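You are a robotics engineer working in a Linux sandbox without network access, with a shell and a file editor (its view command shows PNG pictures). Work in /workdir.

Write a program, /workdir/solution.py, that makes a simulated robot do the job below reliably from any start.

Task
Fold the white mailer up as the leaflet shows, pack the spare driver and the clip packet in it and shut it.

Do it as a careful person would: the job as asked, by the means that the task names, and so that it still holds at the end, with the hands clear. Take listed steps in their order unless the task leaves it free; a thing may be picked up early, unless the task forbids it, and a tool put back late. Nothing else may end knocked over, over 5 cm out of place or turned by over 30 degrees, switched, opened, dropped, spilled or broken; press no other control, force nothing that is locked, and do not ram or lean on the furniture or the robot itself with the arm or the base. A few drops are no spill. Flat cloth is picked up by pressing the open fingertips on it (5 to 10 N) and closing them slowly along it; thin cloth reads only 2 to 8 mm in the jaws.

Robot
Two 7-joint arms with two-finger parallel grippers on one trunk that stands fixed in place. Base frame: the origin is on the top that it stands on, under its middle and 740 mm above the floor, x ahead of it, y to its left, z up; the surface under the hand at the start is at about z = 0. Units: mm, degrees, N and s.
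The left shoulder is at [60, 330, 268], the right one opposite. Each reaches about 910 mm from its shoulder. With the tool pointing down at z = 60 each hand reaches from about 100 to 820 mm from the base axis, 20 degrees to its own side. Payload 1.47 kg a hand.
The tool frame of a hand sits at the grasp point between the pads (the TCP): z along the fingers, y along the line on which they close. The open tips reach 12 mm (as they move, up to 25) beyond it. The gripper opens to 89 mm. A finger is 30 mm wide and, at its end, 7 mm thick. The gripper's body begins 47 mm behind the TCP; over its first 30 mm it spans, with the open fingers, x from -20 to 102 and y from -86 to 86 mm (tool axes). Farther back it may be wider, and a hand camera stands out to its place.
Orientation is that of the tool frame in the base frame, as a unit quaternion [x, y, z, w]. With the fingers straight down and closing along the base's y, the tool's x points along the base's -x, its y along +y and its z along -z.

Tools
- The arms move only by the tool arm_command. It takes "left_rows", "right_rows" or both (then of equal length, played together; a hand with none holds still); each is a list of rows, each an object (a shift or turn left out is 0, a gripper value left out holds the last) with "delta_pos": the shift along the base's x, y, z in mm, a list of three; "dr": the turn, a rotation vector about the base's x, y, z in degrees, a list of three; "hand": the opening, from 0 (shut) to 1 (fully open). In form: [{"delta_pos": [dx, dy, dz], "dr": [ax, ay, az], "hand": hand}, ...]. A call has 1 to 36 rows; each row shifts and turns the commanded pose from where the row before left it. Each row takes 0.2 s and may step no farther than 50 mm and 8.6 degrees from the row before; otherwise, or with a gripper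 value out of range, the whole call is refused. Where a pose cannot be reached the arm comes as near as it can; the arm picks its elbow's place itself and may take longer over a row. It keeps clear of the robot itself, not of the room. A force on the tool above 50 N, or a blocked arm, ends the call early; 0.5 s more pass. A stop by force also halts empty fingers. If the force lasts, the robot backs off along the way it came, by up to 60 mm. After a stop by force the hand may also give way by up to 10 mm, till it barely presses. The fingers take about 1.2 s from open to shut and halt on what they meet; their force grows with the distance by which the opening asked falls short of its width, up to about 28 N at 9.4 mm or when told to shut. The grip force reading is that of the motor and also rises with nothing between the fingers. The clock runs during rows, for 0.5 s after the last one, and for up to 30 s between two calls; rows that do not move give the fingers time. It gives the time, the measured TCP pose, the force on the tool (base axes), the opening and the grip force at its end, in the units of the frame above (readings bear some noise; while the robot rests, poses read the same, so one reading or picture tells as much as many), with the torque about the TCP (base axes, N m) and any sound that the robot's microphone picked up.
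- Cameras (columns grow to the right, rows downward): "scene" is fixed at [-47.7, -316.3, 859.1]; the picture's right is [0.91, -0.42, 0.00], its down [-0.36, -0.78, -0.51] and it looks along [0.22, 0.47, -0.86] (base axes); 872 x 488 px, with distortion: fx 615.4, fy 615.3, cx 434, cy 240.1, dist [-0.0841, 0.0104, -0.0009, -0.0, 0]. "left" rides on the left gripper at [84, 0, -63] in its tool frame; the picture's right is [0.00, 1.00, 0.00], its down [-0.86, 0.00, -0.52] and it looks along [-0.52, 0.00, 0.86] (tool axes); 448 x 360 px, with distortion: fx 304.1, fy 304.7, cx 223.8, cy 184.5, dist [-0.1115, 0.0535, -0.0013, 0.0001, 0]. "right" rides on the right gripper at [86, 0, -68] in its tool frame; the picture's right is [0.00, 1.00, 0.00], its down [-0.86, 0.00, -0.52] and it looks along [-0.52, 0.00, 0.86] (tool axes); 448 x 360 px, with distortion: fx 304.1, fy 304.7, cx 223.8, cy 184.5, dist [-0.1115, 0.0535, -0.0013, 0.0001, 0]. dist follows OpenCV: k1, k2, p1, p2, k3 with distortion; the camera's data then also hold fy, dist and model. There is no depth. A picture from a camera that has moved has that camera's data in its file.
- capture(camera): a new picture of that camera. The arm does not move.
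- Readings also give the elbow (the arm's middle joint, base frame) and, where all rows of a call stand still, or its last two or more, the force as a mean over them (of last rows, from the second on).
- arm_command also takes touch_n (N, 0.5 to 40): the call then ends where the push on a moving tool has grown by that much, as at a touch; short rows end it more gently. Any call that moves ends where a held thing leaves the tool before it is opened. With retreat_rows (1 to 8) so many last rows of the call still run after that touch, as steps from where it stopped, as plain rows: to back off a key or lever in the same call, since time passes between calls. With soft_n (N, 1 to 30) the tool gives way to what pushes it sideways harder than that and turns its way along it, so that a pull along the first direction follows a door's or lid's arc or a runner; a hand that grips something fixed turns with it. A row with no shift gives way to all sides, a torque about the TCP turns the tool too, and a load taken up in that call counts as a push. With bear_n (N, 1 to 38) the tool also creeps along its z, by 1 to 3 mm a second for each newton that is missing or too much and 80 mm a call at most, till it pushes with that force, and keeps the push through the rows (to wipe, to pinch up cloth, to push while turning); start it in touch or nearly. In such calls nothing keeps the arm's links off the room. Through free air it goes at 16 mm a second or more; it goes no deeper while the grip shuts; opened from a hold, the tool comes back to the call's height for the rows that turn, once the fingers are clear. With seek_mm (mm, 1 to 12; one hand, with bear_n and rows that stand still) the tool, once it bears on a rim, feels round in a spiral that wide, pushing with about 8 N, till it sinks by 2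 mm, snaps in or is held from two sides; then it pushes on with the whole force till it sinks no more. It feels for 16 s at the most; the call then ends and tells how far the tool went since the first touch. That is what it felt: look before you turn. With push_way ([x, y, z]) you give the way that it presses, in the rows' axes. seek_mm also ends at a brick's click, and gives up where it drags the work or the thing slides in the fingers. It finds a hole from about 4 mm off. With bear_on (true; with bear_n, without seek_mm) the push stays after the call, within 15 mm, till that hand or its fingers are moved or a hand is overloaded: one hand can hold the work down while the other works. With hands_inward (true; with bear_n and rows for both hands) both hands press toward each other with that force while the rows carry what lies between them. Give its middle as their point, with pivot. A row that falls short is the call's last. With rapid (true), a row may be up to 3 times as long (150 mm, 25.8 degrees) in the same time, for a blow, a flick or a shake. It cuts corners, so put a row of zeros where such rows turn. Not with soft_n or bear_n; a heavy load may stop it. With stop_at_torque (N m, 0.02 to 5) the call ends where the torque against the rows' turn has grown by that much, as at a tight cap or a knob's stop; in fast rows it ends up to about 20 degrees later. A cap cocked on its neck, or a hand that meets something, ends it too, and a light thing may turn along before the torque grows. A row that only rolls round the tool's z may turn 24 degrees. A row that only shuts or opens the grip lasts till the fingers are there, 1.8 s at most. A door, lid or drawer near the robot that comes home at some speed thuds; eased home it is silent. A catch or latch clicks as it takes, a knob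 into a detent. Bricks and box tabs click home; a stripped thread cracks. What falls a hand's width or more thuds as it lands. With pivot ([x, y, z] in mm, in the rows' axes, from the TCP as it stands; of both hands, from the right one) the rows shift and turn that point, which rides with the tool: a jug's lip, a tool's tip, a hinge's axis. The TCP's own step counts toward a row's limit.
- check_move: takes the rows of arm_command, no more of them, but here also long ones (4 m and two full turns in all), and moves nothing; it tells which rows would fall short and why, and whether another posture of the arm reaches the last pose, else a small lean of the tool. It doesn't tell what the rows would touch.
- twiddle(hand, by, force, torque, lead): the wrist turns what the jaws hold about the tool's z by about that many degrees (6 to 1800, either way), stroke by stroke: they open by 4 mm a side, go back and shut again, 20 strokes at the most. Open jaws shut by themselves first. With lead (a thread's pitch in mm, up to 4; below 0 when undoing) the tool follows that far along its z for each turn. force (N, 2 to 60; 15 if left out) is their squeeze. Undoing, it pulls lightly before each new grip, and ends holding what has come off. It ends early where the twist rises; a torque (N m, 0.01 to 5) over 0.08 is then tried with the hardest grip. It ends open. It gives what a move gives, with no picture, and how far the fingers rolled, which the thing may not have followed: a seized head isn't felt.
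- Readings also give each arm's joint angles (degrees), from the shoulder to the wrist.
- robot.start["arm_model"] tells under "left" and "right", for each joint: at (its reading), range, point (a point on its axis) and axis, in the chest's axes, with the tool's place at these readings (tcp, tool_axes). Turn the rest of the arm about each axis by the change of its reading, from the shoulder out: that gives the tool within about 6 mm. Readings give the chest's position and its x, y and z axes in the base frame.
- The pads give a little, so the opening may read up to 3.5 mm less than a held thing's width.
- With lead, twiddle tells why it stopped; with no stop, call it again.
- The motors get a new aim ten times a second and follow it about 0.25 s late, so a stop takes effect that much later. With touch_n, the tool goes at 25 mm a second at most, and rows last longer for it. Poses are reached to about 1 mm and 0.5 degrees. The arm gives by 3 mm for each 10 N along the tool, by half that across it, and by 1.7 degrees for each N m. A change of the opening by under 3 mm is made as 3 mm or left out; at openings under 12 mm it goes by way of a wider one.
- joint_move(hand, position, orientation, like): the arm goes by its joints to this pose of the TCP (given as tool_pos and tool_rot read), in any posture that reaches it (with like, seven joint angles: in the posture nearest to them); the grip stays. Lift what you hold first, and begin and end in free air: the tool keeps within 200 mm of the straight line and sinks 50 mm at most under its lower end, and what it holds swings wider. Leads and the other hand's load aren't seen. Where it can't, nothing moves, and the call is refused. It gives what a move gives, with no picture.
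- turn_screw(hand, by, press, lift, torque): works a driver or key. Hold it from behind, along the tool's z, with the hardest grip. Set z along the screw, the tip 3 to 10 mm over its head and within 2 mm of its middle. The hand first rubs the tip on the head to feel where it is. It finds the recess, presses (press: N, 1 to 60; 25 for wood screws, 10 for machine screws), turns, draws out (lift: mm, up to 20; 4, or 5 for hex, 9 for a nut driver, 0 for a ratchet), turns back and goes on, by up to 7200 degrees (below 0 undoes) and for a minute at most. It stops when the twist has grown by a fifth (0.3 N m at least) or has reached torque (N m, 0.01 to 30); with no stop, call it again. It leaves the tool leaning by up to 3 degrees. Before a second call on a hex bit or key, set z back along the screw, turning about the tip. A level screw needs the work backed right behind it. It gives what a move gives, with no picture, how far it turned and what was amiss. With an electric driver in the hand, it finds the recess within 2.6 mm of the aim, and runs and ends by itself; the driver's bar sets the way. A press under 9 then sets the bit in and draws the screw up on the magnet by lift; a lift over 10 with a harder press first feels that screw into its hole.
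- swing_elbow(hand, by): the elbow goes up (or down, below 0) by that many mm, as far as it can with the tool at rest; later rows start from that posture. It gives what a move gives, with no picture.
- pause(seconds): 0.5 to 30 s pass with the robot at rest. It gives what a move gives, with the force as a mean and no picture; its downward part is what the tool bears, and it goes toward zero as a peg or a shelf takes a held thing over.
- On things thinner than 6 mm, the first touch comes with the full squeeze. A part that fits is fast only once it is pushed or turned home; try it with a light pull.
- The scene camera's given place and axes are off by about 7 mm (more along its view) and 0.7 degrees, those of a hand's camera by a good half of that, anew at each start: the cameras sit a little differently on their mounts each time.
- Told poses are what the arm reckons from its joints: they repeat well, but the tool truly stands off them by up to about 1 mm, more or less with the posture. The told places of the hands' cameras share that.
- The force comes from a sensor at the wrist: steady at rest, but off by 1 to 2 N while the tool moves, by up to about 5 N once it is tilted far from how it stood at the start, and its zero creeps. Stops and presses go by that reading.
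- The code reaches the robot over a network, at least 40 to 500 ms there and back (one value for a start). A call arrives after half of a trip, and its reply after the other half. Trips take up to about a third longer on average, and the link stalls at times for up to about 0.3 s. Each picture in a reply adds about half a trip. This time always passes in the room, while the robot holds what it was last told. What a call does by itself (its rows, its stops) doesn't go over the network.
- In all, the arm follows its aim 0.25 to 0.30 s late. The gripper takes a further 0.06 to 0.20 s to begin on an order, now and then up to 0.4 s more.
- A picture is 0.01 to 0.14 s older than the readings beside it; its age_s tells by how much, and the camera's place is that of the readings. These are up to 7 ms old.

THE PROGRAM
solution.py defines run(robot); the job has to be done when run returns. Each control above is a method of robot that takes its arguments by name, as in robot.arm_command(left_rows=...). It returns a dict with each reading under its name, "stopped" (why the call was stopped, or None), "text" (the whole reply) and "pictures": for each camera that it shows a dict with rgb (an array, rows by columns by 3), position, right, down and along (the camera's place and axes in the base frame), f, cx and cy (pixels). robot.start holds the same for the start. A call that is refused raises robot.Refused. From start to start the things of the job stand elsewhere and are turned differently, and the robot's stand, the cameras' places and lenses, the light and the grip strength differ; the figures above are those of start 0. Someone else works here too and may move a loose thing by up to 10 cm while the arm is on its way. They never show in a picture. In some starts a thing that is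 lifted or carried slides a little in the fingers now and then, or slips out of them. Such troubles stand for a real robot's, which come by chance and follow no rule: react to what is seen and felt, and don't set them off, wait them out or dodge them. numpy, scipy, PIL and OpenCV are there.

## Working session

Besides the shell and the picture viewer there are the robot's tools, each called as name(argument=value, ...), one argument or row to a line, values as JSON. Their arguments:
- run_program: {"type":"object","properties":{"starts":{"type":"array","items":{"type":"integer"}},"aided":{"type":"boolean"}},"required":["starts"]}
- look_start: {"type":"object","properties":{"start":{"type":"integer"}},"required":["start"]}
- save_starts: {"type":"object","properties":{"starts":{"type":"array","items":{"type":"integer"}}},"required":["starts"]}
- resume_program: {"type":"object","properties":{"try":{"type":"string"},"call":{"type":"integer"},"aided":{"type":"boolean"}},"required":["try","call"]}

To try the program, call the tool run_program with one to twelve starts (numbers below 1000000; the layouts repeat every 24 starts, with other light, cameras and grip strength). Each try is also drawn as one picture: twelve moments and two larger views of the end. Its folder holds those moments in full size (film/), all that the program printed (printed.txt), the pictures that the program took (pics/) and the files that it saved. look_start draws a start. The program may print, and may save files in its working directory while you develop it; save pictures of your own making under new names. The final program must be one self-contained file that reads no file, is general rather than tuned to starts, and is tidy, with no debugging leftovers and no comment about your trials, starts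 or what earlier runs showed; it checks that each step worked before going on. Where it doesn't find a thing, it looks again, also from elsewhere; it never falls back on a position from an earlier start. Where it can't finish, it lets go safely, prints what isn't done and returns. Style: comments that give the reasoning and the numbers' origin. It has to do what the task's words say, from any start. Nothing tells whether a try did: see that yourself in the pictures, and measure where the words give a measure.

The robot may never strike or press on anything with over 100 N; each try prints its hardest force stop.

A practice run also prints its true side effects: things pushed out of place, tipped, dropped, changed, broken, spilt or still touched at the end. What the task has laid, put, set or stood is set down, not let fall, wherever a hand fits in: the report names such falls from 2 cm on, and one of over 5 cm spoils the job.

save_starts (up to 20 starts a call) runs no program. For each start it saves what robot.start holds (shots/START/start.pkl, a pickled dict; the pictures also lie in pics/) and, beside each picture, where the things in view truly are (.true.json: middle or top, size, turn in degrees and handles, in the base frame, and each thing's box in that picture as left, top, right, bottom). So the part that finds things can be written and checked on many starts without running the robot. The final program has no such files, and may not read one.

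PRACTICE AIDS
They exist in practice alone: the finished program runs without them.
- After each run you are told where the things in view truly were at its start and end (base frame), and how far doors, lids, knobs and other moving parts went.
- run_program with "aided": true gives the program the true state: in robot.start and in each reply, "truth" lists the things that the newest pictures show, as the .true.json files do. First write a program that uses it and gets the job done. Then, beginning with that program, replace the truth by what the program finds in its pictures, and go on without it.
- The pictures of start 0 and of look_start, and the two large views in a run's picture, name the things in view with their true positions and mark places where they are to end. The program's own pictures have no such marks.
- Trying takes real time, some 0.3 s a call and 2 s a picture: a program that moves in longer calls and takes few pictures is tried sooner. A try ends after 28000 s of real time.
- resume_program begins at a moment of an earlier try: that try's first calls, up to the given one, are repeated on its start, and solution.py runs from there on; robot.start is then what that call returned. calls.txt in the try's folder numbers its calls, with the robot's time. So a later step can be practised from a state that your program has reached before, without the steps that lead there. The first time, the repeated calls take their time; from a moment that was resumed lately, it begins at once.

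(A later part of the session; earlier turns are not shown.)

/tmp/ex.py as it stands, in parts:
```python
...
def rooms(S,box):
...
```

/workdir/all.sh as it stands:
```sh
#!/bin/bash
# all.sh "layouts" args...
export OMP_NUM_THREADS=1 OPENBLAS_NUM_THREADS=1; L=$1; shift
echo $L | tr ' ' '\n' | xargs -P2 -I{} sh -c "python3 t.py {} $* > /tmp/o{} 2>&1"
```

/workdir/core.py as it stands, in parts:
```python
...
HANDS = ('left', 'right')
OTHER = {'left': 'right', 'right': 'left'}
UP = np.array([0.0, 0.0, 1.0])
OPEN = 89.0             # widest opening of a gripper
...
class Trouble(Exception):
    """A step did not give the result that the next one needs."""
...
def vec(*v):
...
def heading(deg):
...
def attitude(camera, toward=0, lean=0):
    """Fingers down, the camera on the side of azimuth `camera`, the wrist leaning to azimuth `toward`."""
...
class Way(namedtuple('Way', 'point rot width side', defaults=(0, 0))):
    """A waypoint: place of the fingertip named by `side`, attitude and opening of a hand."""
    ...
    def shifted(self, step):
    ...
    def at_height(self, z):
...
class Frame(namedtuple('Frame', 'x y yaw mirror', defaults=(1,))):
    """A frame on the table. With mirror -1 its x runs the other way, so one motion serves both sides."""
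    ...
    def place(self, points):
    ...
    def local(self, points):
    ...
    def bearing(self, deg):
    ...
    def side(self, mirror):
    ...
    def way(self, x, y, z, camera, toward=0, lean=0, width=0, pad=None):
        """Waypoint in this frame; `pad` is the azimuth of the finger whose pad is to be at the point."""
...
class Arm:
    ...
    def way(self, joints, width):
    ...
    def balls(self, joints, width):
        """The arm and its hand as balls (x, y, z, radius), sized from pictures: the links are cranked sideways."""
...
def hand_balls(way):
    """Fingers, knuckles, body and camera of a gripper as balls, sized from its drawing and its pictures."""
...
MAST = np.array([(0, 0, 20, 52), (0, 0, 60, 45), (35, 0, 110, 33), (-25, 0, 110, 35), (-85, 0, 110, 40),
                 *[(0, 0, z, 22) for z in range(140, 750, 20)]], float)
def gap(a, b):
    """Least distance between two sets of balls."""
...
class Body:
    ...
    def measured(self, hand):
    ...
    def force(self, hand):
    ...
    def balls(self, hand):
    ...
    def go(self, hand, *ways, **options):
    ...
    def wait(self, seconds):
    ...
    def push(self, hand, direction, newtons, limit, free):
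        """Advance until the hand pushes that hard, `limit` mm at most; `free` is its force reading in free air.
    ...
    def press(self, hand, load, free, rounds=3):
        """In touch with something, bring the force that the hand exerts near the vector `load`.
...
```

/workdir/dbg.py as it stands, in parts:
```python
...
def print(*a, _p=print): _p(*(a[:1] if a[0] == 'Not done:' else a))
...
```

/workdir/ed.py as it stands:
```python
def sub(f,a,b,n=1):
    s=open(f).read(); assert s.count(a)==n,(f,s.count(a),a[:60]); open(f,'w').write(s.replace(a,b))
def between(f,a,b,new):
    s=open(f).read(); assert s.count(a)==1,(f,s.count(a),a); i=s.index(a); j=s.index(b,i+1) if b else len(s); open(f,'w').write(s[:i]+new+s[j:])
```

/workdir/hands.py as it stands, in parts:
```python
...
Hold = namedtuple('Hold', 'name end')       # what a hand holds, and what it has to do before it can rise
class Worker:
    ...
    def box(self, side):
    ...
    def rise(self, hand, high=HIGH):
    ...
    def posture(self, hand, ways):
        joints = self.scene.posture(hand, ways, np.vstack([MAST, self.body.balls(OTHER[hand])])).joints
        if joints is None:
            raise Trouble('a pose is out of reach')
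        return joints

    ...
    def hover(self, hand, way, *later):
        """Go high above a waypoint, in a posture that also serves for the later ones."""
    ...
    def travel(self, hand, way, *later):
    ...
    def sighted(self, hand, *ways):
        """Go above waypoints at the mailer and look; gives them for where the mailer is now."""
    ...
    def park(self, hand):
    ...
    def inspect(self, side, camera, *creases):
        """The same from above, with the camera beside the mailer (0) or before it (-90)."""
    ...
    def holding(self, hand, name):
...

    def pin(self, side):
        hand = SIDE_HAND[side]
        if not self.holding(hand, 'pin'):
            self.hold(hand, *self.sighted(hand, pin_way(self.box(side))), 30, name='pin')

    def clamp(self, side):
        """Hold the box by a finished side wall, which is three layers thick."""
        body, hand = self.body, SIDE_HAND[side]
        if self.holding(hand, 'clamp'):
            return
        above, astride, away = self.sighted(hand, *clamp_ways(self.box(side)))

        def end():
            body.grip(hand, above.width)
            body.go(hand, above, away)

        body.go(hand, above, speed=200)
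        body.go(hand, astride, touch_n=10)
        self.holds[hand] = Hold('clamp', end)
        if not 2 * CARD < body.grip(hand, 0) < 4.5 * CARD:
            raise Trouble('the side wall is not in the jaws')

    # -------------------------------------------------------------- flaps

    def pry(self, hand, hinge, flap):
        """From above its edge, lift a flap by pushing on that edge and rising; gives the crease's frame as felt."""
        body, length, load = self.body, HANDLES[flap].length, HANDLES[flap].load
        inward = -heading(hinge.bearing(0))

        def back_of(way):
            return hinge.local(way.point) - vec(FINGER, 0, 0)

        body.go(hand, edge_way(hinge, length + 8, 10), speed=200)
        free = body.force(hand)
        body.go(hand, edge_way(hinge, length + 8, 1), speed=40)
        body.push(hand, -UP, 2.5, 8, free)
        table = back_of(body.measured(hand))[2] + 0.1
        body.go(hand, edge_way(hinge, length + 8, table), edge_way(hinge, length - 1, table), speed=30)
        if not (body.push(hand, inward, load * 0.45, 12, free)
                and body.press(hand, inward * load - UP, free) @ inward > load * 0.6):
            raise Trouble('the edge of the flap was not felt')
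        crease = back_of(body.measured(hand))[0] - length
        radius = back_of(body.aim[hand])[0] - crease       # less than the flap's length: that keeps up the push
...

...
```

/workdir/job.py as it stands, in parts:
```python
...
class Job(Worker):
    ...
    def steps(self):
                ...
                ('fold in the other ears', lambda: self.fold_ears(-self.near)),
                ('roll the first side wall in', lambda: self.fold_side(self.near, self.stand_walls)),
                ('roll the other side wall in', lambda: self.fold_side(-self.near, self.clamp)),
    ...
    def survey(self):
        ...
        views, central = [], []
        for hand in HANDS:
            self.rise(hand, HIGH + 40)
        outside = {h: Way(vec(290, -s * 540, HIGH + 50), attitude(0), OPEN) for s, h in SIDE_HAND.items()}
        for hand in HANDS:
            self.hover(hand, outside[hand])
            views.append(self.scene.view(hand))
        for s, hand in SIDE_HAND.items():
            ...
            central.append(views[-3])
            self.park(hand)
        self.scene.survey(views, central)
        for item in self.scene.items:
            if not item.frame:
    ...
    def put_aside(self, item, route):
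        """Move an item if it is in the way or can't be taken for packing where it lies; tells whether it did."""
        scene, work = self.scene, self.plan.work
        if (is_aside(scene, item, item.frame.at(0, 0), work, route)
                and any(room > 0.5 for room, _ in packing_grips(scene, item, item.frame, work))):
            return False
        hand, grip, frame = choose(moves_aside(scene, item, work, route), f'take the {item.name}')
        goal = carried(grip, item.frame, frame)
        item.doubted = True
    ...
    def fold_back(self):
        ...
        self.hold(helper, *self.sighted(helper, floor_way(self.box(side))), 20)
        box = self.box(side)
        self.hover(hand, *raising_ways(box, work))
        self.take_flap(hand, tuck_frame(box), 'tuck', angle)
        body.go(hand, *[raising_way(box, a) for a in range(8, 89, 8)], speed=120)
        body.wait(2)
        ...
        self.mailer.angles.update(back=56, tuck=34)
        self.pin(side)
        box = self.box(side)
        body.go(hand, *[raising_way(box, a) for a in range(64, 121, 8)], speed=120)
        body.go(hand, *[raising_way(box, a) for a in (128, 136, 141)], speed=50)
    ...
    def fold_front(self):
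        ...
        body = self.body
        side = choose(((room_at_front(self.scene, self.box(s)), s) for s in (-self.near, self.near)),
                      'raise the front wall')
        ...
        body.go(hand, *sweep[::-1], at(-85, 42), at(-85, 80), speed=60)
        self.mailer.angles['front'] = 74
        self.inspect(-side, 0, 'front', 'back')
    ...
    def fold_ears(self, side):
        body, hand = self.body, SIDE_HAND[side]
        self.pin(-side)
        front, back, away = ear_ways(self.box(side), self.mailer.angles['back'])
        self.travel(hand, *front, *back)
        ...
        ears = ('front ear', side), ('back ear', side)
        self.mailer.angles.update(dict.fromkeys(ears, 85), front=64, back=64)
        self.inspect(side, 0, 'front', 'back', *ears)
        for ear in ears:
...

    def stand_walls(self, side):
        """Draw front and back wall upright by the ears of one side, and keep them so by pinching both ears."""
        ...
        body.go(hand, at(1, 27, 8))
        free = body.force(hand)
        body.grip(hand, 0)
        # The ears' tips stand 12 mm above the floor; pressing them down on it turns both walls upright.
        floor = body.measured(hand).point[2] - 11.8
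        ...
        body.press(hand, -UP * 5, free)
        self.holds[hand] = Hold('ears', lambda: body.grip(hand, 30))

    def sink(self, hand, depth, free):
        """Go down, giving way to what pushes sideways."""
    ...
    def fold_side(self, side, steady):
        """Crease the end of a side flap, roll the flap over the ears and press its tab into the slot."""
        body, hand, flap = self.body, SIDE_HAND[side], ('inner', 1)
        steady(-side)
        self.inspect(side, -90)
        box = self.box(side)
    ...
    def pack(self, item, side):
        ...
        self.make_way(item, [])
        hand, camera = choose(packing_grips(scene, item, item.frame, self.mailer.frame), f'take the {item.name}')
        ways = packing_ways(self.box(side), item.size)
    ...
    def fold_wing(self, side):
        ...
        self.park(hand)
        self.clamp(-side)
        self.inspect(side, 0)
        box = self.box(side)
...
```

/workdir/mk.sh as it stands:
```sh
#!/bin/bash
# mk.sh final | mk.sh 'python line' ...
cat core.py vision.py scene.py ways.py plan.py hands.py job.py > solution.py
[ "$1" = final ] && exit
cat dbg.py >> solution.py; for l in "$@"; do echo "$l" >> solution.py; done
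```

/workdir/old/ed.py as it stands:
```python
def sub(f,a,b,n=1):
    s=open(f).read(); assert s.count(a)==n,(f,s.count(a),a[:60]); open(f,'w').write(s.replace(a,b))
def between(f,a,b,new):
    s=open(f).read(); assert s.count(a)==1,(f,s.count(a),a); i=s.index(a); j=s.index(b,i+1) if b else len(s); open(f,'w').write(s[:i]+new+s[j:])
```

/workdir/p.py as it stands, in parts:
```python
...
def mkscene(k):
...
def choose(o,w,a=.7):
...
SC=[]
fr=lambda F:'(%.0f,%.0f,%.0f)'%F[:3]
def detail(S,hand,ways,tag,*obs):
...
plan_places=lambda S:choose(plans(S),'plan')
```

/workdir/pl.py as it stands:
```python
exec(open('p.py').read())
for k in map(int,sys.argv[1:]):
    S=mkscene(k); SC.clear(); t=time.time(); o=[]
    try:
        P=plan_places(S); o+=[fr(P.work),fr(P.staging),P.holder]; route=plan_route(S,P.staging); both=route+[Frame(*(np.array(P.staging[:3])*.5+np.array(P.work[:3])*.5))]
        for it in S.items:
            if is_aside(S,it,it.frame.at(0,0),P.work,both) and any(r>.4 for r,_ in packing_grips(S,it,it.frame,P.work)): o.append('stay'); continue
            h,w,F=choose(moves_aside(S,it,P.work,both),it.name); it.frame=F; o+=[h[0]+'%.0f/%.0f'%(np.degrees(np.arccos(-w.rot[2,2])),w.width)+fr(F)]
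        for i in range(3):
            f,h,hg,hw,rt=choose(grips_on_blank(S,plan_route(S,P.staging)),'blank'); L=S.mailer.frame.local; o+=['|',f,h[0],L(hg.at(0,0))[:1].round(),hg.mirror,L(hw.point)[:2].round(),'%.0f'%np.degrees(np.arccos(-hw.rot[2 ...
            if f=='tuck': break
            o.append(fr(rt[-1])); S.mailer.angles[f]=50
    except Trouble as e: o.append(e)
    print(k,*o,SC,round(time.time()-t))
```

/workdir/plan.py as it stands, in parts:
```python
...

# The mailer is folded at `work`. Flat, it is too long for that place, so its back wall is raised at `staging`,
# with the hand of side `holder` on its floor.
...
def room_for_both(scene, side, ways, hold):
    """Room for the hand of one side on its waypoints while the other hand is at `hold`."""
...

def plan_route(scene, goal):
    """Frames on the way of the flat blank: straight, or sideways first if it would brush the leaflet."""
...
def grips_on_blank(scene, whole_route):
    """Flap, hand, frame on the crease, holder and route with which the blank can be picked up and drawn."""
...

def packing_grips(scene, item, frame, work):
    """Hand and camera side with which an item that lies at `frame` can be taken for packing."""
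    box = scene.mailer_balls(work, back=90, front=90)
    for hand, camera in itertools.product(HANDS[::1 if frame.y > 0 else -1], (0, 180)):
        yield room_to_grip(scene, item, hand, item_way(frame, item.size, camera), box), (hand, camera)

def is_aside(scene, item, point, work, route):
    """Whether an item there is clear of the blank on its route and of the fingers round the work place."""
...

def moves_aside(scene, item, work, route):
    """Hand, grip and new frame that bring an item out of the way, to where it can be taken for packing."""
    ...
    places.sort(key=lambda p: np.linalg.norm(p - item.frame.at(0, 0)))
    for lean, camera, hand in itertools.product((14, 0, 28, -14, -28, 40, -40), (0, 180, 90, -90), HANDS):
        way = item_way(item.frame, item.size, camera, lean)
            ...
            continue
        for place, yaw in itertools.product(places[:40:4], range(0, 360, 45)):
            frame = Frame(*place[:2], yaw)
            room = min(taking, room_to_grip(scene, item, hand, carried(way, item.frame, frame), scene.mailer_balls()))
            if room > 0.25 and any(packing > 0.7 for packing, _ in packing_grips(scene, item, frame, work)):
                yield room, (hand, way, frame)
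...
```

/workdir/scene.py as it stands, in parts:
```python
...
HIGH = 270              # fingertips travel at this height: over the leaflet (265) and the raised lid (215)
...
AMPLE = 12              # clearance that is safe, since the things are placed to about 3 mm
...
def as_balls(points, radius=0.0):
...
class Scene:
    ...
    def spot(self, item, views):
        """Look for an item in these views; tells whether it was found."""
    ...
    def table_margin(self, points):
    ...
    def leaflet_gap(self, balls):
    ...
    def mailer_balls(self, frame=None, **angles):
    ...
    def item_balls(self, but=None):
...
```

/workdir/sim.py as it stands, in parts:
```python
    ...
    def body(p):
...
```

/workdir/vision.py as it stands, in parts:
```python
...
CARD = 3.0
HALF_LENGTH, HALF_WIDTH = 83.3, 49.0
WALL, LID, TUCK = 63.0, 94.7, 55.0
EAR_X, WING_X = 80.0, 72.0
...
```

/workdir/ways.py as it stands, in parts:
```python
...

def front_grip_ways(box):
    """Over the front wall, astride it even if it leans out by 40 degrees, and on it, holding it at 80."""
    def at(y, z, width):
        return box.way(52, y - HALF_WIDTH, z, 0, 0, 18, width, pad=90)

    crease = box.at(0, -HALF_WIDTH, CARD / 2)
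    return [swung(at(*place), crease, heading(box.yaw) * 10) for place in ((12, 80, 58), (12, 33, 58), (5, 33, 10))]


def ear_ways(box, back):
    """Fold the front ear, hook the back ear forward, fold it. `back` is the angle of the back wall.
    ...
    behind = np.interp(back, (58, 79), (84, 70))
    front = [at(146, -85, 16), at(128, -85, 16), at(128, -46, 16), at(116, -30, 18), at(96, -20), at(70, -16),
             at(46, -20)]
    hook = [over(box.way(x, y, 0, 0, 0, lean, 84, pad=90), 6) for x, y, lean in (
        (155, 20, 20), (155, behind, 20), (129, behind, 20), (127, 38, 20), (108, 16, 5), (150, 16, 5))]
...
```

```bash
cd /workdir && export OMP_NUM_THREADS=1 OPENBLAS_NUM_THREADS=1; python3 - <<'E'
from ed import *
between('ways.py','def front_grip_ways(box):','def ear_ways','''def front_grip_ways(box):
    """Over the front wall, astride it even if it leans out by 40 degrees, and shutting on it, upright."""
    return [box.way(52, y - HALF_WIDTH, z, 0, 0, 15, width, pad=90)
            for y, z, width in ((12, 80, 60), (12, 36, 60), (5, 36, 10))]


''')
sub('ways.py','''    front = [at(146, -85, 16), at(128, -85, 16), at(128, -46, 16), at(116, -30, 18), at(96, -20), at(70, -16),
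             at(46, -20)]
''','''    front = [at(x, y, 24) for x, y in ((126, -74), (126, -40), (116, -28), (96, -20), (70, -16), (46, -20))]
''')
E
cat > /tmp/ex2.py <<'E'
exec(open('/tmp/ex.py').read())
k=int(sys.argv[1]); S=mkscene(k)
def rm(S,box):
    other=box.side(-box.mirror); ears=ear_ways(box,66); pry = edge_way(hinge_frame(box, ('inner', 1), camera=-90), 73, 0)
    front,clamp=front_grip_ways(other)[-1],clamp_ways(other)[1]
    flaps = box.place(np.array([(-220, 0, 0), (220, 0, 0), (0, -120, 0), (0, 60, 0)]))
    room=min(S.table_margin(flaps),S.leaflet_gap(S.mailer_balls(box.side(1),back=56)))/12
    M=[([*ears[0][::2], *ears[1][3::2]], front), ([pry, *roll_ways(box)[4::3]], clamp),(wing_ways(box)[::3], clamp)]
    for w,h in M:
        if room>.25: room=min(room,room_for_both(S,box.mirror,w,h))
    return room
for s in (1,-1):
    L=[(round(float(rm(S,Frame(x,y,yaw,s))),2),x,y,yaw) for x in range(220,480,20) for y in range(-280,121,40) for yaw in range(-150,-29,10)]
    L=[l for l in L if l[0]>.25]; print(k,s,len(L),sorted(L)[::-1][:14])
E
(python3 /tmp/ex2.py 14 & python3 /tmp/ex2.py 18; wait)
```

```text
18 1 80 [(0.9, 420, -200, -40), (0.9, 420, -240, -40), (0.9, 400, -160, -30), (0.88, 460, -160, -50), (0.88, 380, -120, -30), (0.87, 380, -160, -30), (0.84, 400, -200, -40), (0.83, 420, -160, -40), (0.78, 440, -200, -40), (0.78, 420, -200, -30), (0.77, 440, -200, -50), (0.76, 440, -160, -40), (0.76, 440, -240, -40), (0.76, 360, -120, -30)]
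18 -1 1 [(0.43, 320, -120, -40)]
14 1 120 [(0.9, 420, -200, -40), (0.9, 420, -240, -40), (0.9, 400, -160, -30), (0.88, 460, -160, -50), (0.88, 380, -120, -30), (0.87, 380, -160, -30), (0.85, 400, -120, -30), (0.84, 400, -200, -40), (0.83, 420, -160, -40), (0.78, 440, -200, -40), (0.78, 420, -200, -30), (0.77, 440, -200, -50), (0.77, 400, -80, -30), (0.77, 380, -80, -30)]
14 -1 5 [(0.57, 460, -200, -60), (0.45, 260, -40, -90), (0.43, 320, -120, -40), (0.28, 380, -200, -130), (0.28, 280, -40, -80)]
```

```bash
cd /workdir && export OMP_NUM_THREADS=1 OPENBLAS_NUM_THREADS=1; python3 - <<'E'
from ed import *
between('plan.py','# The mailer is folded at `work`.','def plan_route','''# Flat, the blank is too long for the room between the mast and the leaflet. So its back wall is raised at `staging`,
# with the hand of side `holder` on its floor; back and front wall are creased at `work`; and each side is folded at
# its place in `sides`. Where there is room, the last three are the same.
Plan = namedtuple('Plan', 'staging holder work sides')

# Places for the mailer, the best first: far enough out for both arms to point down, front wall toward the robot.
PLACES = [Frame(305 + x, y, yaw - 90) for x, y, yaw in sorted(
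    itertools.product((-40, -20, -10, 0, 15, 30, 50, 75, 100, 125, 150), range(-240, 241, 20), range(-60, 61, 10)),
    key=lambda step: np.abs(step) @ (1.5, 1, 3))]


def room_for_both(scene, side, ways, hold):
    """Room for the hand of one side on its waypoints while the other hand is at `hold`."""
    room, _, swept = scene.room(SIDE_HAND[-side], [hold])
    return room > 0.25 and min(room, scene.room(SIDE_HAND[side], [ways[0].at_height(HIGH), *ways], *swept).room)


def room_to_lie(scene, place):
    """Room on the table for the open mailer, with its lid leaning back."""
    flaps = place.place(np.array([(-220, 0, 0), (220, 0, 0), (0, -120, 0), (0, 60, 0)]))
    return min(scene.table_margin(flaps), scene.leaflet_gap(scene.mailer_balls(place, back=56))) / AMPLE


def room_to_fold(scene, box):
    """Room for folding one side, at the poses in which the hands come nearest to things or their limits.

    That is always tight, so 0.65 of the room counts as the whole.
    """
    other, ears = box.side(-box.mirror), ear_ways(box, 66)
    pry = edge_way(hinge_frame(box, ('inner', 1), camera=-90), 73, 0)
    front, clamp = front_grip_ways(other)[-1], clamp_ways(other)[1]
    room = room_to_lie(scene, box.side(1))
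    for ways, hold in (([*ears[0][::2], *ears[1][3::2]], front), ([pry, *roll_ways(box)[4::3]], clamp),
                       (wing_ways(box)[::3], clamp)):
        if room > 0.25:
            room = min(room, room_for_both(scene, box.mirror, ways, hold))
    return room > 0.25 and room / 0.65


def room_to_shut(scene, box):
    ways = [tuck_way(box, 0, 0), tuck_way(box, -25, 78), *[ways[-1] for ways in closing_ways(box)]]
    return room_for_both(scene, box.mirror, ways[:3], clamp_ways(box.side(-box.mirror))[1])


def leaflet_side(scene, place):
    return 1 if scene.leaflet.frame and place.local(scene.leaflet.frame.at(0, 0))[0] > 0 else -1


def room_to_raise(scene, box, work):
    """Room to raise the back wall, with the hand of the side of `box` holding the blank."""
    ways = raising_ways(box, work)
    return min(room_for_both(scene, -box.mirror, ways[:-2], floor_way(box)),
               room_for_both(scene, -box.mirror, ways[-3:], far_pin_way(work.side(box.mirror))),
               scene.leaflet_gap(scene.mailer_balls(box.side(1), tuck=40)) / AMPLE)


def room_at_front(scene, box):
    """The same for the front wall."""
    pry = edge_way(hinge_frame(box, 'front', -32, -90), WALL + 8, 0)
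    return min(room_for_both(scene, -box.mirror, [pry], brace_way(box)),
               room_for_both(scene, -box.mirror, [pry, front_wall_ways(box)[1][-1]], pin_way(box)))


def plans(scene):
    sides = {side: choose(((room_to_fold(scene, place.side(side)), place) for place in PLACES), 'fold the mailer')
             for side in SIDE_HAND}
    for work in (*sides.values(), *PLACES):
        near = leaflet_side(scene, work)
        room = room_to_lie(scene, work) > 0.5 and max(room_at_front(scene, work.side(side)) for side in SIDE_HAND)
        if room > 0.4:
            for back, aside, holder in itertools.product((150, 170, 190, 120), (0, 50), (-near, near)):
                box = Frame(*work.at(-aside * near, -back)[:2], work.yaw, holder)
                yield room_to_raise(scene, box, work), Plan(box.side(1), holder, work, sides)


''')
sub('plan.py','''def packing_grips(scene, item, frame, work):
    """Hand and camera side with which an item that lies at `frame` can be taken for packing."""
    box = scene.mailer_balls(work, back=90, front=90)
''','''def packing_grips(scene, item, frame, places):
    """Hand and camera side with which an item that lies at `frame` can be taken for packing."""
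    box = np.vstack([scene.mailer_balls(place, back=90, front=90) for place in places])
''')
between('plan.py','def is_aside','def moves_aside','''def is_aside(scene, item, point, places, route):
    """Whether an item there is clear of the blank on its route and of the fingers round the mailer's places."""
    radius = np.linalg.norm(item.size[:2]) / 2
    return (all(max(np.abs(place.local(point)[:2] + (0, 25)) - (250, 125)) > radius + 5 for place in places)
            and all(gap(as_balls([point], radius), scene.mailer_balls(frame)) > 10 for frame in route))


''')
between('plan.py','def moves_aside','    for lean, camera, hand in','''def moves_aside(scene, item, places, route):
    """Hand, grip and new frame that bring an item out of the way, to where it can be taken for packing."""
    spots = [vec(x, y, 0) for x in range(140, 560, 20) for y in range(-700, 701, 20)]
    spots = [p for p in spots if scene.table_margin(p) > 50 and scene.leaflet_gap(as_balls([p])) > 60
             and min(np.linalg.norm((p - arm.shoulder)[:2]) for arm in scene.body.arm.values()) > 250
             and all(gap(as_balls([p]), balls) > 75 for balls in scene.item_balls(item))
             and is_aside(scene, item, p, places, route)]
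    spots.sort(key=lambda p: np.linalg.norm(p - item.frame.at(0, 0)))
''')
sub('plan.py','''for place, yaw in itertools.product(places[:40:4], range(0, 360, 45)):
            frame = Frame(*place[:2], yaw)''','''for spot, yaw in itertools.product(spots[:40:4], range(0, 360, 45)):
            frame = Frame(*spot[:2], yaw)''')
sub('plan.py','packing_grips(scene, item, frame, work)):','packing_grips(scene, item, frame, places)):')
open('pl.py','w').write('''exec(open('p.py').read())
for k in map(int,sys.argv[1:]):
    S=mkscene(k); SC.clear(); t=time.time(); o=[]
    try:
        P=plan_places(S); PL=[P.work,*P.sides.values()]; o+=[*map(fr,PL),fr(P.staging),P.holder,[round(float(room_to_shut(S,P.sides[s].side(s))),1) for s in (1,-1)]]; route=plan_route(S,P.staging); both=route+[Frame(*(np.array(P.staging[:3])*.5+np.array(P.work[:3])*.5))]
        for it in S.items:
            if is_aside(S,it,it.frame.at(0,0),PL,both) and any(r>.4 for r,_ in packing_grips(S,it,it.frame,PL)): o.append('stay'); continue
            h,w,F=choose(moves_aside(S,it,PL,both),it.name); it.frame=F; o+=[h[0]+'%.0f/%.0f'%(np.degrees(np.arccos(-w.rot[2,2])),w.width)]
        for i in range(3):
            f,h,hg,hw,rt=choose(grips_on_blank(S,plan_route(S,P.staging)),'blank'); L=S.mailer.frame.local; o+=['|',f[0][0]+h[0]]; S.mailer.frame=rt[-1]
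            if f=='tuck': break
            S.mailer.angles[f]=50
    except Trouble as e: o.append(e)
    print(k,*o,SC,round(time.time()-t))
''')
E
(timeout 560 python3 pl.py 0 1 2 3 4 5 6 7 8 9 10 > /tmp/a & timeout 560 python3 pl.py 11 12 13 15 16 19 20 21 22 23 > /tmp/b; wait); cat /tmp/a /tmp/b
```

```text
0 (305,0,-90) (305,0,-90) (295,0,-90) (155,0,-90) -1 [0.9, 0.9] l28/74 l14/42 | tl [1.02, 0.84, 0.73, 0.98, 1.0, 0.85] 6
1 (305,0,-90) (305,0,-90) (305,0,-90) (155,0,-90) -1 [0.9, 0.9] l14/36 stay | tl [1.02, 1.02, 0.73, 1.0, 0.72] 7
2 (305,0,-90) (305,0,-90) (305,0,-90) (155,0,-90) 1 [0.9, 0.9] stay r28/62 | tl [1.02, 1.02, 0.73, 0.71, 1.0] 5
3 (305,0,-90) (305,0,-90) (305,0,-90) (155,0,-90) 1 [0.9, 0.9] r14/36 r28/62 | tr [0.94, 1.02, 0.73, 0.95, 1.0, 0.69] 14
4 (305,0,-90) (305,0,-90) (305,0,-90) (155,0,-90) 1 [0.9, 0.9] stay r28/42 | tr [1.02, 1.02, 0.73, 1.0, 0.81] 3
5 (305,0,-90) (305,0,-90) (305,0,-90) (155,0,-90) 1 [0.9, 0.9] stay r28/42 | tl [1.02, 1.02, 0.73, 0.87, 0.75] 2
6 (305,0,-90) (305,0,-90) (305,0,-90) (155,0,-90) 1 [0.9, 0.9] stay r14/42 | tl [1.02, 1.02, 0.73, 1.0, 0.81] 7
7 (305,0,-90) (305,0,-90) (305,0,-90) (155,0,-90) -1 [0.9, 0.9] l14/74 stay | il | tr [0.75, 1.02, 0.73, 0.73, 0.72, 0.78] 4
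8 (305,0,-90) (305,0,-90) (305,0,-90) (155,0,-90) -1 [0.9, 0.9] l14/36 stay | tl [1.02, 1.02, 0.73, 1.0, 0.83] 2
9 (295,0,-90) (305,0,-90) (285,0,-90) (145,-50,-90) -1 [0.9, 0.9] l28/36 l14/42 | tr [1.02, 0.84, 0.82, 1.0, 1.0, 0.96] 8
10 (305,0,-90) (305,0,-90) (305,0,-90) (155,0,-90) 1 [0.9, 0.9] l28/36 r14/42 | tr [1.02, 1.02, 0.73, 0.72, 0.7, 0.74] 4
11 (305,0,-90) (305,0,-90) (305,0,-90) (155,0,-90) 1 [0.9, 0.9] l40/36 r28/42 | tr [1.02, 1.02, 0.73, 1.0, 0.9, 0.77] 5
12 (305,0,-90) (305,0,-90) (305,0,-90) (155,0,-90) 1 [0.9, 0.9] stay r28/42 | tr [1.02, 1.02, 0.73, 0.76, 0.68] 10
13 (305,0,-90) (305,0,-90) (305,0,-90) (155,0,-90) -1 [0.9, 0.9] l28/74 stay | tr [1.02, 1.02, 0.73, 1.0, 0.84] 6
15 (305,0,-90) (305,0,-90) (305,0,-90) (155,-50,-90) -1 [0.9, 0.9] stay l14/42 | tl [1.02, 1.02, 0.85, 1.0, 0.76] 4
16 (305,0,-90) (305,0,-90) (305,0,-90) (155,0,-90) -1 [0.9, 0.9] stay stay | tl [1.02, 1.02, 0.73, 0.78] 1
19 (305,0,-90) (305,0,-90) (305,0,-90) (155,0,-90) 1 [0.9, 0.9] stay l14/42 | tl [1.02, 1.02, 0.73, 0.71, 0.91] 4
20 (305,0,-90) (305,0,-90) (305,0,-90) (155,50,-90) 1 [0.9, 0.9] l14/36 stay | il | tr [1.02, 1.02, 0.85, 1.0, 0.64, 0.78] 6
21 (305,0,-90) (305,0,-90) (305,0,-90) (155,0,-90) 1 [0.9, 0.9] stay r28/42 | ir | tl [1.02, 1.02, 0.73, 1.0, 0.78, 0.77] 4
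22 (305,0,-90) (305,0,-90) (305,0,-90) (155,0,-90) -1 [0.9, 0.9] stay l14/42 | tl [1.02, 1.02, 0.73, 0.86, 0.71] 5
23 (305,0,-90) (305,0,-90) (305,0,-90) (155,0,-90) -1 [0.9, 0.9] l14/36 stay | tr [1.02, 1.02, 0.73, 0.74, 0.77] 2
```

```bash
cd /workdir && export OMP_NUM_THREADS=1 OPENBLAS_NUM_THREADS=1; python3 - <<'E'
from ed import *
between('hands.py','    def pin(self, side):','    # -------------------------------------------------------------- flaps','''    def pin(self, side):
        """Spread fingertips curl up under more than about 30 N, so they press with less."""
        hand = SIDE_HAND[side]
        if not self.holding(hand, 'pin'):
            self.hold(hand, *self.sighted(hand, pin_way(self.box(side))), 24, name='pin')

    def take_wall(self, hand, name, layers, above, *ways):
        """Grip a wall of the box along `ways`, the last of which is the way out."""
        body = self.body
        above, *ways, away = self.sighted(hand, above, *ways)
        body.go(hand, above, speed=200)
        body.go(hand, *ways, touch_n=10)
        taken = self.mailer.frame

        def end():
            body.grip(hand, 30)
            body.go(hand, body.aim[hand].at_height(above.point[2]), carried(away, taken, self.mailer.frame))

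        self.holds[hand] = Hold(name, end)
        if abs(body.grip(hand, 0) / CARD - layers) > 0.5 * layers:
            raise Trouble(f'the {name} is not in the jaws')

    def drag(self, hand, place):
        """Bring the box, which this hand alone holds, to a place."""
        self.body.go(hand, carried(self.body.aim[hand], self.mailer.frame, place), speed=60, spin=20)
        self.mailer.frame = place

    def hold_front(self, side, place):
        """Hold the box at a place by its front wall. The other hand keeps it down while that wall is set upright."""
        hand = SIDE_HAND[side]
        if not self.holding(hand, 'front wall'):
            if not self.holding(OTHER[hand], 'front wall'):
                self.park(hand)
                self.pin(-side)
            self.take_wall(hand, 'front wall', 1, *front_grip_ways(self.box(side)))
        self.park(OTHER[hand])
        self.drag(hand, place)

    def clamp(self, side, place):
        """Hold the box at a place by a finished side wall, which is three layers thick."""
        hand = SIDE_HAND[side]
        if not self.holding(hand, 'side wall'):
            self.park(OTHER[hand])
            self.take_wall(hand, 'side wall', 3, *clamp_ways(self.box(side)))
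            self.drag(hand, place)

''')
between('hands.py','''        body.go(hand, edge_way(hinge, length + 8, 1), speed=40)''','''        crease = back_of(body.measured(hand))[0] - length''','''        if not any(self.catch_edge(hand, hinge, flap, free, bearing) for bearing in (4, 7)):
            raise Trouble('the edge of the flap was not felt')
''')
sub('hands.py','''        inward = -heading(hinge.bearing(0))

        def back_of''','''
        def back_of''')
sub('hands.py','''    def pry(self, hand, hinge, flap):''','''    def catch_edge(self, hand, hinge, flap, free, bearing):
        """Slide up to a flap and push on its edge. The rounded fingertip must bear on the table, or it rides up."""
        body, length, load = self.body, HANDLES[flap].length, HANDLES[flap].load
        inward = -heading(hinge.bearing(0))
        body.go(hand, edge_way(hinge, length + 8, 6), edge_way(hinge, length + 8, 0), speed=40)
        body.push(hand, -UP, bearing, 10, free)
        table = body.measured(hand).point[2]
        body.go(hand, body.aim[hand].shifted(inward * 8), speed=30)
        friction = 0.7 * (body.force(hand) - free)[2]
        return (body.push(hand, inward, 3 + max(1, friction), 10, free) and body.measured(hand).point[2] < table + 2.2
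                and body.press(hand, inward * load - UP, free) @ inward > load * 0.6)

    def pry(self, hand, hinge, flap):''')
sub('hands.py','''        joints = self.scene.posture(hand, ways, np.vstack([MAST, self.body.balls(OTHER[hand])])).joints
        if joints is None:
            raise Trouble('a pose is out of reach')
''','''        room, joints, _ = self.scene.posture(hand, ways, np.vstack([MAST, self.body.balls(OTHER[hand])]))
        if room < -3:       # the balls are generous, so only a deep overlap is taken for certain
            raise Trouble(f'the {hand} arm has no room or reach')
''')
sub('ways.py','''    """Over the front wall, astride it even if it leans out by 40 degrees, and shutting on it, upright."""
    return [box.way(52, y - HALF_WIDTH, z, 0, 0, 15, width, pad=90)
            for y, z, width in ((12, 80, 60), (12, 36, 60), (5, 36, 10))]
''','''    """Over the front wall, astride it even if it leans out by 40 degrees, setting it upright, and away."""
    return [box.way(x, y - HALF_WIDTH, z, 0, 0, 15, width, pad=90)
            for x, y, z, width in ((52, 12, 80, 60), (52, 12, 36, 60), (52, 5, 36, 10), (150, 0, 110, 30))]
''')
# job
sub('job.py',"lambda: self.fold_side(self.near, self.stand_walls)","lambda: self.fold_side(self.near, self.hold_ears)")
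sub('job.py','''        outside = {h: Way(vec(290, -s * 540, HIGH + 50), attitude(0), OPEN) for s, h in SIDE_HAND.items()}
        for hand in HANDS:
            self.hover(hand, outside[hand])
''','''        for hand in HANDS:
            self.park(hand)
''')
sub('job.py','''        scene, work = self.scene, self.plan.work
        if (is_aside(scene, item, item.frame.at(0, 0), work, route)
                and any(room > 0.5 for room, _ in packing_grips(scene, item, item.frame, work))):
            return False
        hand, grip, frame = choose(moves_aside(scene, item, work, route), f'take the {item.name}')
''','''        scene, places = self.scene, {self.plan.work, *self.plan.sides.values()}
        if (is_aside(scene, item, item.frame.at(0, 0), places, route)
                and any(room > 0.5 for room, _ in packing_grips(scene, item, item.frame, places))):
            return False
        hand, grip, frame = choose(moves_aside(scene, item, places, route), f'take the {item.name}')
''')
sub('job.py','''        self.pin(side)
        box = self.box(side)
        body.go(hand, *[raising_way(box, a) for a in range(64''','''        self.hold(helper, *self.sighted(helper, far_pin_way(self.box(side))), 28)
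        box = self.box(side)
        body.go(hand, *[raising_way(box, a) for a in range(64''')
sub('job.py',"for s in (-self.near, self.near)),","for s in (self.near, -self.near)),")
between('job.py','''        box = self.box(side)

        def at(y, z):
            return box.way(-32, y, z, 180)''','''        self.mailer.angles['front'] = 74''','''        rise, sweep = front_wall_ways(self.box(side))
        if body.aim[hand].point[2] > 100:
            self.travel(hand, *rise[:2], sweep[-1])
        body.go(hand, *rise, *sweep, speed=50)
        body.wait(5)
        body.go(hand, *sweep[::-1], *rise[:4:-1], rise[5].at_height(80), speed=60)
''')
sub('job.py','''        self.pin(-side)
        front, back, away''','''        self.hold_front(-side, self.plan.sides[side])
        self.inspect(side, 0, 'back')
        front, back, away''')
sub('job.py',"self.mailer.angles.update(dict.fromkeys(ears, 85), front=64, back=64)\n        self.inspect(side, 0, 'front', 'back', *ears)","self.mailer.angles.update(dict.fromkeys(ears, 85), back=62)\n        self.inspect(side, 0, 'back', *ears)")
between('job.py','    def stand_walls(self, side):','''        free = body.force(hand)
        body.grip(hand, 0)
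        # The ears' tips''','''    def hold_ears(self, side, place):
        """Keep front and back wall upright by pinching both ears of one side."""
        body, hand = self.body, SIDE_HAND[side]
        self.hold_front(-side, place)
        above, ear, ears = self.sighted(hand, *[side_way(self.box(side), EAR_X + 0.5, y, z, 30, forward=lean)
                                                for y, z, lean in ((32, 85, 0), (32, 29, 0), (1, 27, 8))])
        body.go(hand, above, speed=200)
        body.go(hand, ear, speed=50)
        # Folding the ears has pushed the back wall out; drawn upright once, it stands like the front wall again.
        body.grip(hand, 0)
        box = self.mailer.frame
        body.go(hand, *[swung(body.aim[hand], box.at(0, HALF_WIDTH, CARD / 2), heading(box.yaw) * angle)
                        for angle in (9, 18, 27)], speed=40)
        body.wait(1)
        body.grip(hand, 30)
        body.go(hand, ears)
        self.park(OTHER[hand])
        self.mailer.angles.update(front=74, back=74)
''')
sub('job.py','''        self.holds[hand] = Hold('ears', lambda: body.grip(hand, 30))
''','''        self.holds[hand] = Hold('ears', lambda: body.grip(hand, 30))
        self.mailer.angles.update(front=88, back=88)
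''')
sub('job.py',"        steady(-side)\n","        steady(-side, self.plan.sides[side])\n")
sub('job.py',"packing_grips(scene, item, item.frame, self.mailer.frame)","packing_grips(scene, item, item.frame, [self.mailer.frame])")
sub('job.py',"        self.park(hand)\n        self.clamp(-side)\n","        self.clamp(-side, self.plan.sides[side])\n")
sub('job.py',"        self.clamp(-side)\n","        self.clamp(-side, self.plan.sides[side])\n",2)
sub('hands.py','''            self.take_wall(hand, 'front wall', 1, *front_grip_ways(self.box(side)))
''','''            self.take_wall(hand, 'front wall', 1, *front_grip_ways(self.box(side)))
            self.mailer.angles['front'] = 90
''')
E
./all.sh "16 9" TRUE_TRACK=True ATTEMPTS=1; cut -c1-330 /tmp/o16; cut -c1-200 /tmp/o9 | grep -v '^   '
```

```text
0 #24 15s (177 -19 -71) plan [305   0 -90] [155.   0. -90.] -1 1
       
1 #76 72s (148 0 -90) tf=54
       L.finger~t:5 L.finger~tf:19 R.finger~l:26 !arms=-17 !left leaflet=9
2 #112 124s (288 0 -90) bw=62 tf=48
       L.finger~b:35 L.finger~liw:27 L.pad~b:1.2 R.finger~tf:8
3 #148 176s (288 -0 -90) bw=73 fw=83 lfe=-3 rfe=-3 tf=3
       L.finger~fw:16 L.finger~liw:16 L.finger~t:5 L.rib~fw:4 R.body~l:0.5 R.finger~b:27 R.finger~riw:21 R.finger~row:15 R.finger~rwt:9 lfe~low:2 rfe~row:2 !arms=1
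4 #174 222s (305 0 -90) bw=62 fw=90 rbe=86 rfe=91 rlw=-3
       R.body~rlw:0.7 R.finger~rbe:4 R.finger~rfe:4 R.finger~riw:7 R.finger~row:10 R.finger~rwt:7 R.pad~rbe:4 R.rib~rbe:2 R.rib~rfe:3
5 #201 270s (305 0 -90) lbe=86 lfe=91 llw=-3
       L.body~llw:0.6 L.finger~lbe:5 L.finger~lfe:4 L.pad~lbe:3 L.rib~lbe:2 L.rib~lfe:3
6 #275 353s (307 0 -90) bw=90 rbe=90 riw=90 row=90 rwt=90
       R.body~rwt:34 R.finger~riw:3 R.finger~riwt:10 R.finger~t:5 R.pad~row:10 R.rib~riw:1.0 R.slant~riwt:1.2 b~lfe:5 b~rfe:8 rbe~riw:38 rbe~riwt:3 rbe~row:32 rfe~riw:27 rfe~riwt:2 rfe~row:27 !right sing=11
7 #327 416s (307 0 -90) lbe=90 liw=90 low=90 lwt=90
       L.body~lwt:34 L.finger~liw:4 L.finger~liwt:12 L.finger~t:5 L.knuckle~liwt:1.1 L.pad~low:10 L.rib~liw:0.9 L.slant~liwt:1.2 lbe~liw:35 lbe~liwt:2.0 lbe~low:38 lfe~liw:37 lfe~liwt:2 lfe~low:24 !left sing=11
8 #347 436s (307 0 -90)
       b~sd:9
9 #370 460s (307 0 -90)
       b~cp:10
10 #390 482s (307 0 -90) l=-3 rlw=97
       R.finger~rlw:4 R.pad~tf:13 R.rib~rlw:3 b~cp:0.7 b~sd:0.7
11 #415 512s (307 0 -90) llw=97
       L.finger~llw:3 L.pad~tf:11 L.rib~llw:2 b~cp:0.7 b~sd:0.7
12 #416 513s (307 0 -90)
       
Could not fold the tuck flap: the left arm has no room or reach.
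Not done:
end #424 521s (307 0 -90) 155
0 #23 14s (102 154 -122) plan [295   0 -90] [145. -50. -90.] -1 -1
1 #95 92s (138 -49 -90) tf=54
2 #131 144s (278 0 -90) bw=63 tf=48
3 #165 192s (278 0 -90) bw=73 fw=83 lfe=-3 rfe=-3 tf=3
4 #191 239s (305 -40 -80) bw=61 fw=90 lbe=86 lfe=91 llw=-3
5 #218 288s (305 0 -90) rbe=86 rfe=91 rlw=-3
6 #292 371s (307 -40 -80) bw=90 lbe=90 liw=90 low=90 lwt=90
7 #345 435s (285 -0 -93) rbe=90 riw=90 row=90 rwt=90
8 #366 457s (285 -0 -93)
9 #387 478s (285 -0 -93)
10 #407 502s (276 -27 -85 t1) llw=97 l=-3 row=83
11 #434 533s (261 -17 -87) bw=84 llw=134 low=84 row=90 tf=-1
Could not fold in the other wing: the wing stands at only -0 degrees.
Not done:
end #441 541s (269 -5 -95) bw=90 llw=97 low=90 218
```

```bash
cd /workdir && export OMP_NUM_THREADS=1 OPENBLAS_NUM_THREADS=1; grep -A1 '^7 \|^10 ' /tmp/o9 | cut -c1-400; python3 lg.py m9 276:310 | grep 'wm=\|drag\|take_wall' | cut -c1-170
```

```text
7 #345 435s (285 -0 -93) rbe=90 riw=90 row=90 rwt=90
       R.body~rwt:34 R.finger~riw:4 R.finger~riwt:13 R.finger~t:5 R.knuckle~riwt:1.6 R.pad~row:10 R.rib~riw:0.8 R.slant~riwt:1.5 liw~low:24 rbe~riw:34 rbe~riwt:1.1 rbe~row:35 rfe~riw:31 rfe~riwt:1.1 rfe~row:21 !right sing=8
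--
10 #407 502s (276 -27 -85 t1) llw=97 l=-3 row=83
       L.finger~llw:3 L.pad~tf:6 L.rib~llw:3 b~cp:0.7 b~sd:3 riw~row:24
296 clamp/take_wall L(-80 -32 86)f(0 0 0)w30 
298 take_wall/grip L(-80 -8 37)f(-1 0 0)w9 
299 clamp/drag L(-95 8 39)f(28 0 7)w16 low=76 wm=300 -26 1 -84 0 
```

```bash
cd /workdir && grep -n -B3 -A3 "heard" sim.py | sed -n 8,40p | cut -c1-330; python3 lg.py m9 295:303 | cut -c1-200
```

```text
--
130-            L=s.leaf.local(B[h][:,:3]); e=np.maximum(np.abs(L[:,0])-210,0); t=np.clip(((L[:,1]+96)*193+L[:,2]*265)/(193**2+265**2),0,1)
131-            s.note(h+' leaflet',np.min(np.sqrt(e**2+(L[:,1]+96-193*t)**2+(L[:,2]-265*t)**2)-B[h][:,3]),10)
132-    def reply(s,text='',stopped=None):
133:        if len(s.latched)>s.heard: s.heard+=1; text+=' heard: click'
134-        r={'text':text,'stopped':stopped,'time':s.d.time}
135-        for h in HANDS:
136-            p,R=s.pose(h); r.update({h+'_tool_pos':p.tolist(),h+'_tool_rot':Rotation.from_matrix(R).as_quat().tolist(),h+'_contact_force':s.force(h).tolist(),h+'_grip_width':s.width(h),h+'_joint angles':s.q[h].round(1).tolist(),h+'_grip_force':3*(s.width(h)-s.wm[h]),h+'_torque':[0,0,0]})
295 picture
296 clamp/take_wall L(-80 -32 86)f(0 0 0)w30 
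297 L(-80 -8 37)f(0 0 0)w30 
298 take_wall/grip L(-80 -8 37)f(-1 0 0)w9 
299 clamp/drag L(-95 8 39)f(28 0 7)w16 low=76 lwt=92 liw=92 wm=300 -26 1 -84 0 
300 swing/swing L(-95 8 39)f(28 0 7)w16 
301 picture
302 hover/grip L(-95 8 39)f(28 0 7)w16 
303 swing/swing L(-95 8 39)f(28 0 7)w16 
```

```bash
cd /workdir && grep -n "latched" sim.py | cut -c1-420; python3 lg.py m9 284:295 | cut -c1-200
```

```text
71:        s.peak=np.zeros(len(s.hn)); s.rest=np.zeros(len(s.hn)); s.latched=set(); s.br=np.full(len(s.hn),200.)
94:            if abs(a[i[0]]-90)<12 and a[i[1]]+a[i[2]]>177.5 and a[i[1]]>80: s.latched.add(n)
95:            if n in s.latched:
99:        cl=[h for h in HANDS if s.cmd[h][2]<=0 and s.width(h)<16 and 50<s.pose(h)[0][2]<70 and s.latched and abs(s.pose(h)[1][2,2])<.97]
133:        if len(s.latched)>s.heard: s.heard+=1; text+=' heard: click'
284 fold_side L(-80 -14 110)f(0 0 0)w40 R(80 1 14)f(0 0 2)w3 
285 rise/grip L(-80 -15 110)f(0 0 0)w40 R(80 0 14)f(0 0 0)w30 fw=88 bw=90 rbe=86 
286 fold_side/rise L(-80 -15 110)f(0 0 0)w40 
287 swing/swing L(-80 -15 110)f(0 0 0)w40 
288 hover/grip L(-80 -15 110)f(0 0 0)w40 
289 hover/rise 
290 swing/swing 
291 hover/grip 
292 picture
293 
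294 swing/swing 
295 picture
```

```bash
cd /workdir && sed -n 92,104p sim.py | cut -c1-420
```

```text
        for n,sg in(('right',1),('left',-1)):
            i=[s.hn.index(n+x) for x in(' outer wall',' wall top',' inner wall')]
            if abs(a[i[0]]-90)<12 and a[i[1]]+a[i[2]]>177.5 and a[i[1]]>80: s.latched.add(n)
            if n in s.latched:
                k[i]=2; ref[i]=np.pi/2; k[:2]=3; ref[:2]=np.radians([88.3,89.8])
                for e in(' back ear',' front ear'): g=m.geom(n+e); g.contype=g.conaffinity=0; j=s.hn.index(n+e); k[j]=1; ref[j]=np.pi/2
                g=m.geom(n+' inner wall tab'); g.contype=g.conaffinity=0; m.dof_damping[s.hd[i+[0,1]]]=.03
        cl=[h for h in HANDS if s.cmd[h][2]<=0 and s.width(h)<16 and 50<s.pose(h)[0][2]<70 and s.latched and abs(s.pose(h)[1][2,2])<.97]
        if cl and not d.eq_active[0]: m.eq_data[0,3:10]=d.qpos[:7]
        d.eq_active[0]=bool(cl)
        for h in HANDS:
            g=s.fg[h]; m.geom_priority[g]=h in cl; m.geom_condim[g]=1 if h in cl else 3
        m.jnt_stiffness[s.hj]=k; m.qpos_spring[s.hq]=ref; m.dof_frictionloss[s.hd]=fr
```

```bash
cd /workdir && export OMP_NUM_THREADS=1 OPENBLAS_NUM_THREADS=1; python3 - <<'E'
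from ed import *
sub('sim.py',"        if cl and not d.eq_active[0]: m.eq_data[0,3:10]=d.qpos[:7]\n","""        if cl and not d.eq_active[0]: s.w0=d.qpos[:7].copy(),s.cmd[cl[0]][0].copy(),s.cmd[cl[0]][1].copy(),cl[0]
        if cl:
            q0,p0,R0,h0=s.w0; dR=s.cmd[h0][1]@R0.T; m.eq_data[0,3:6]=dR@(q0[:3]-p0/1e3)+s.cmd[h0][0]/1e3; m.eq_data[0,6:10]=np.roll((Rotation.from_matrix(dR)*Rotation.from_quat(np.roll(q0[3:],-1))).as_quat(),1)
""")
sub('hands.py','''        room, joints, _ = self.scene.posture(hand, ways, np.vstack([MAST, self.body.balls(OTHER[hand])]))
        if room < -3:       # the balls are generous, so only a deep overlap is taken for certain
''','''        _, joints, swept = self.scene.posture(hand, ways, np.vstack([MAST, self.body.balls(OTHER[hand])]))
        if joints is None or self.scene.leaflet_gap(np.vstack(swept)) < -AMPLE:
''')
E
python3 pl.py 9 0 7; python3 - <<'E'
exec(open('/tmp/ex.py').read())
S=mkscene(9)
for x in (265,275,285,295,305):
    print(x,rooms(S,Frame(x,0,-90,-1)))
box=Frame(285,0,-90,-1); ears=ear_ways(box,66); detail(S,'left',[*ears[0][::2], *ears[1][3::2]],'ears'); print([round(S.leaflet_gap(hand_balls(w))) for w in ears[1]])
E
```

```text
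9 (295,0,-90) (305,0,-90) (305,-40,-80) (145,-50,-90) -1 [0.9, 0.5] l28/36 l14/42 | tr [0.83, 0.69, 0.82, 1.0, 0.95, 0.96] 74
0 (305,0,-90) (305,0,-90) (320,-20,-80) (155,0,-90) -1 [0.9, 0.6] l28/74 l14/42 | tl [0.83, 0.75, 0.73, 0.98, 0.91, 0.85] 11
7 (305,0,-90) (305,0,-90) (305,0,-90) (155,0,-90) -1 [0.9, 0.9] l14/74 stay | il | tr [0.75, 0.83, 0.73, 0.73, 0.72, 0.78] 5
265 [0.0, 0.38, 0.95, 0.95, 0.0, 0.16, 53]
275 [0.18, 0.48, 0.93, 0.93, 0.25, 0.25, 45]
285 [0.35, 0.59, 0.9, 0.9, 0.34, 0.34, 37]
295 [0.3, 0.69, 0.88, 0.88, 0.43, 0.43, 29]
305 [0.0, 0.7, 0.86, 0.86, 0.53, 0.53, 20]
ears l ease [73, 100, 84, 64, 78, 83, 100, 100, 100, 100] col 11 mast 135 leaf 13 [] [ 27. -12.  15. 172.  73.  19.  62.]
[102, 100, 95, 58, 11, 13, 46, 65, 61, 72, 42, 48, 56, 60, 64, 63]
```

```bash
cd /workdir && export OMP_NUM_THREADS=1 OPENBLAS_NUM_THREADS=1; sed -i 's/front_grip_ways(other)\[-1\]/front_grip_ways(other)[2]/' plan.py /tmp/ex.py /tmp/ex2.py; python3 pl.py 9 0; ./all.sh "16 9" TRUE_TRACK=True ATTEMPTS=1; grep -v '^   ' /tmp/o16 | tail -4;  grep -o '!.*' /tmp/o16 | tr '\n' ';'; grep -v '^   ' /tmp/o9 | tail -4; grep -o '!.*' /tmp/o9 | tr '\n' ';'
```

```text
9 (295,0,-90) (305,0,-90) (285,0,-90) (145,-50,-90) -1 [0.9, 0.9] l28/36 l14/42 | tr [1.02, 0.84, 0.82, 1.0, 1.0, 0.96] 11
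0 (305,0,-90) (305,0,-90) (295,0,-90) (155,0,-90) -1 [0.9, 0.9] l28/74 l14/42 | tl [1.02, 0.84, 0.73, 0.98, 1.0, 0.85] 9
12 #420 517s (305 -0 -90) tf=1
Could not fold the tuck flap: the flap is not in the jaws.
Not done:
end #431 529s (305 0 -90) 119
!arms=-17 !left leaflet=9;!arms=1;!right sing=12;!left sing=11;12 #435 532s (305 -0 -90)
Could not fold the tuck flap: the flap is not in the jaws.
Not done:
end #446 544s (305 -0 -90) 131
!arms=1;!right limit=5;!left limit=5 !left sing=12;!right sing=11;
```

```bash
cd /workdir && python3 lg.py m16 418:421 | cut -c1-200; ./mk.sh TRUE_TRACK=True ATTEMPTS=2
```

```text
418 swing/swing R(80 -8 37)f(1 0 0)w9 
419 fold_tuck/travel L(-44 49 187)f(0 0 0)w60 R(80 -8 37)f(1 0 0)w9 
420 pinch/grip L(-44 49 186)f(0 0 5)w-0 R(80 -8 37)f(1 0 0)w9 sd=308 -30 14 -180 0 
421 let_go/grip L(-44 49 183)f(0 0 0)w16 R(80 -8 37)f(1 0 0)w9 
```

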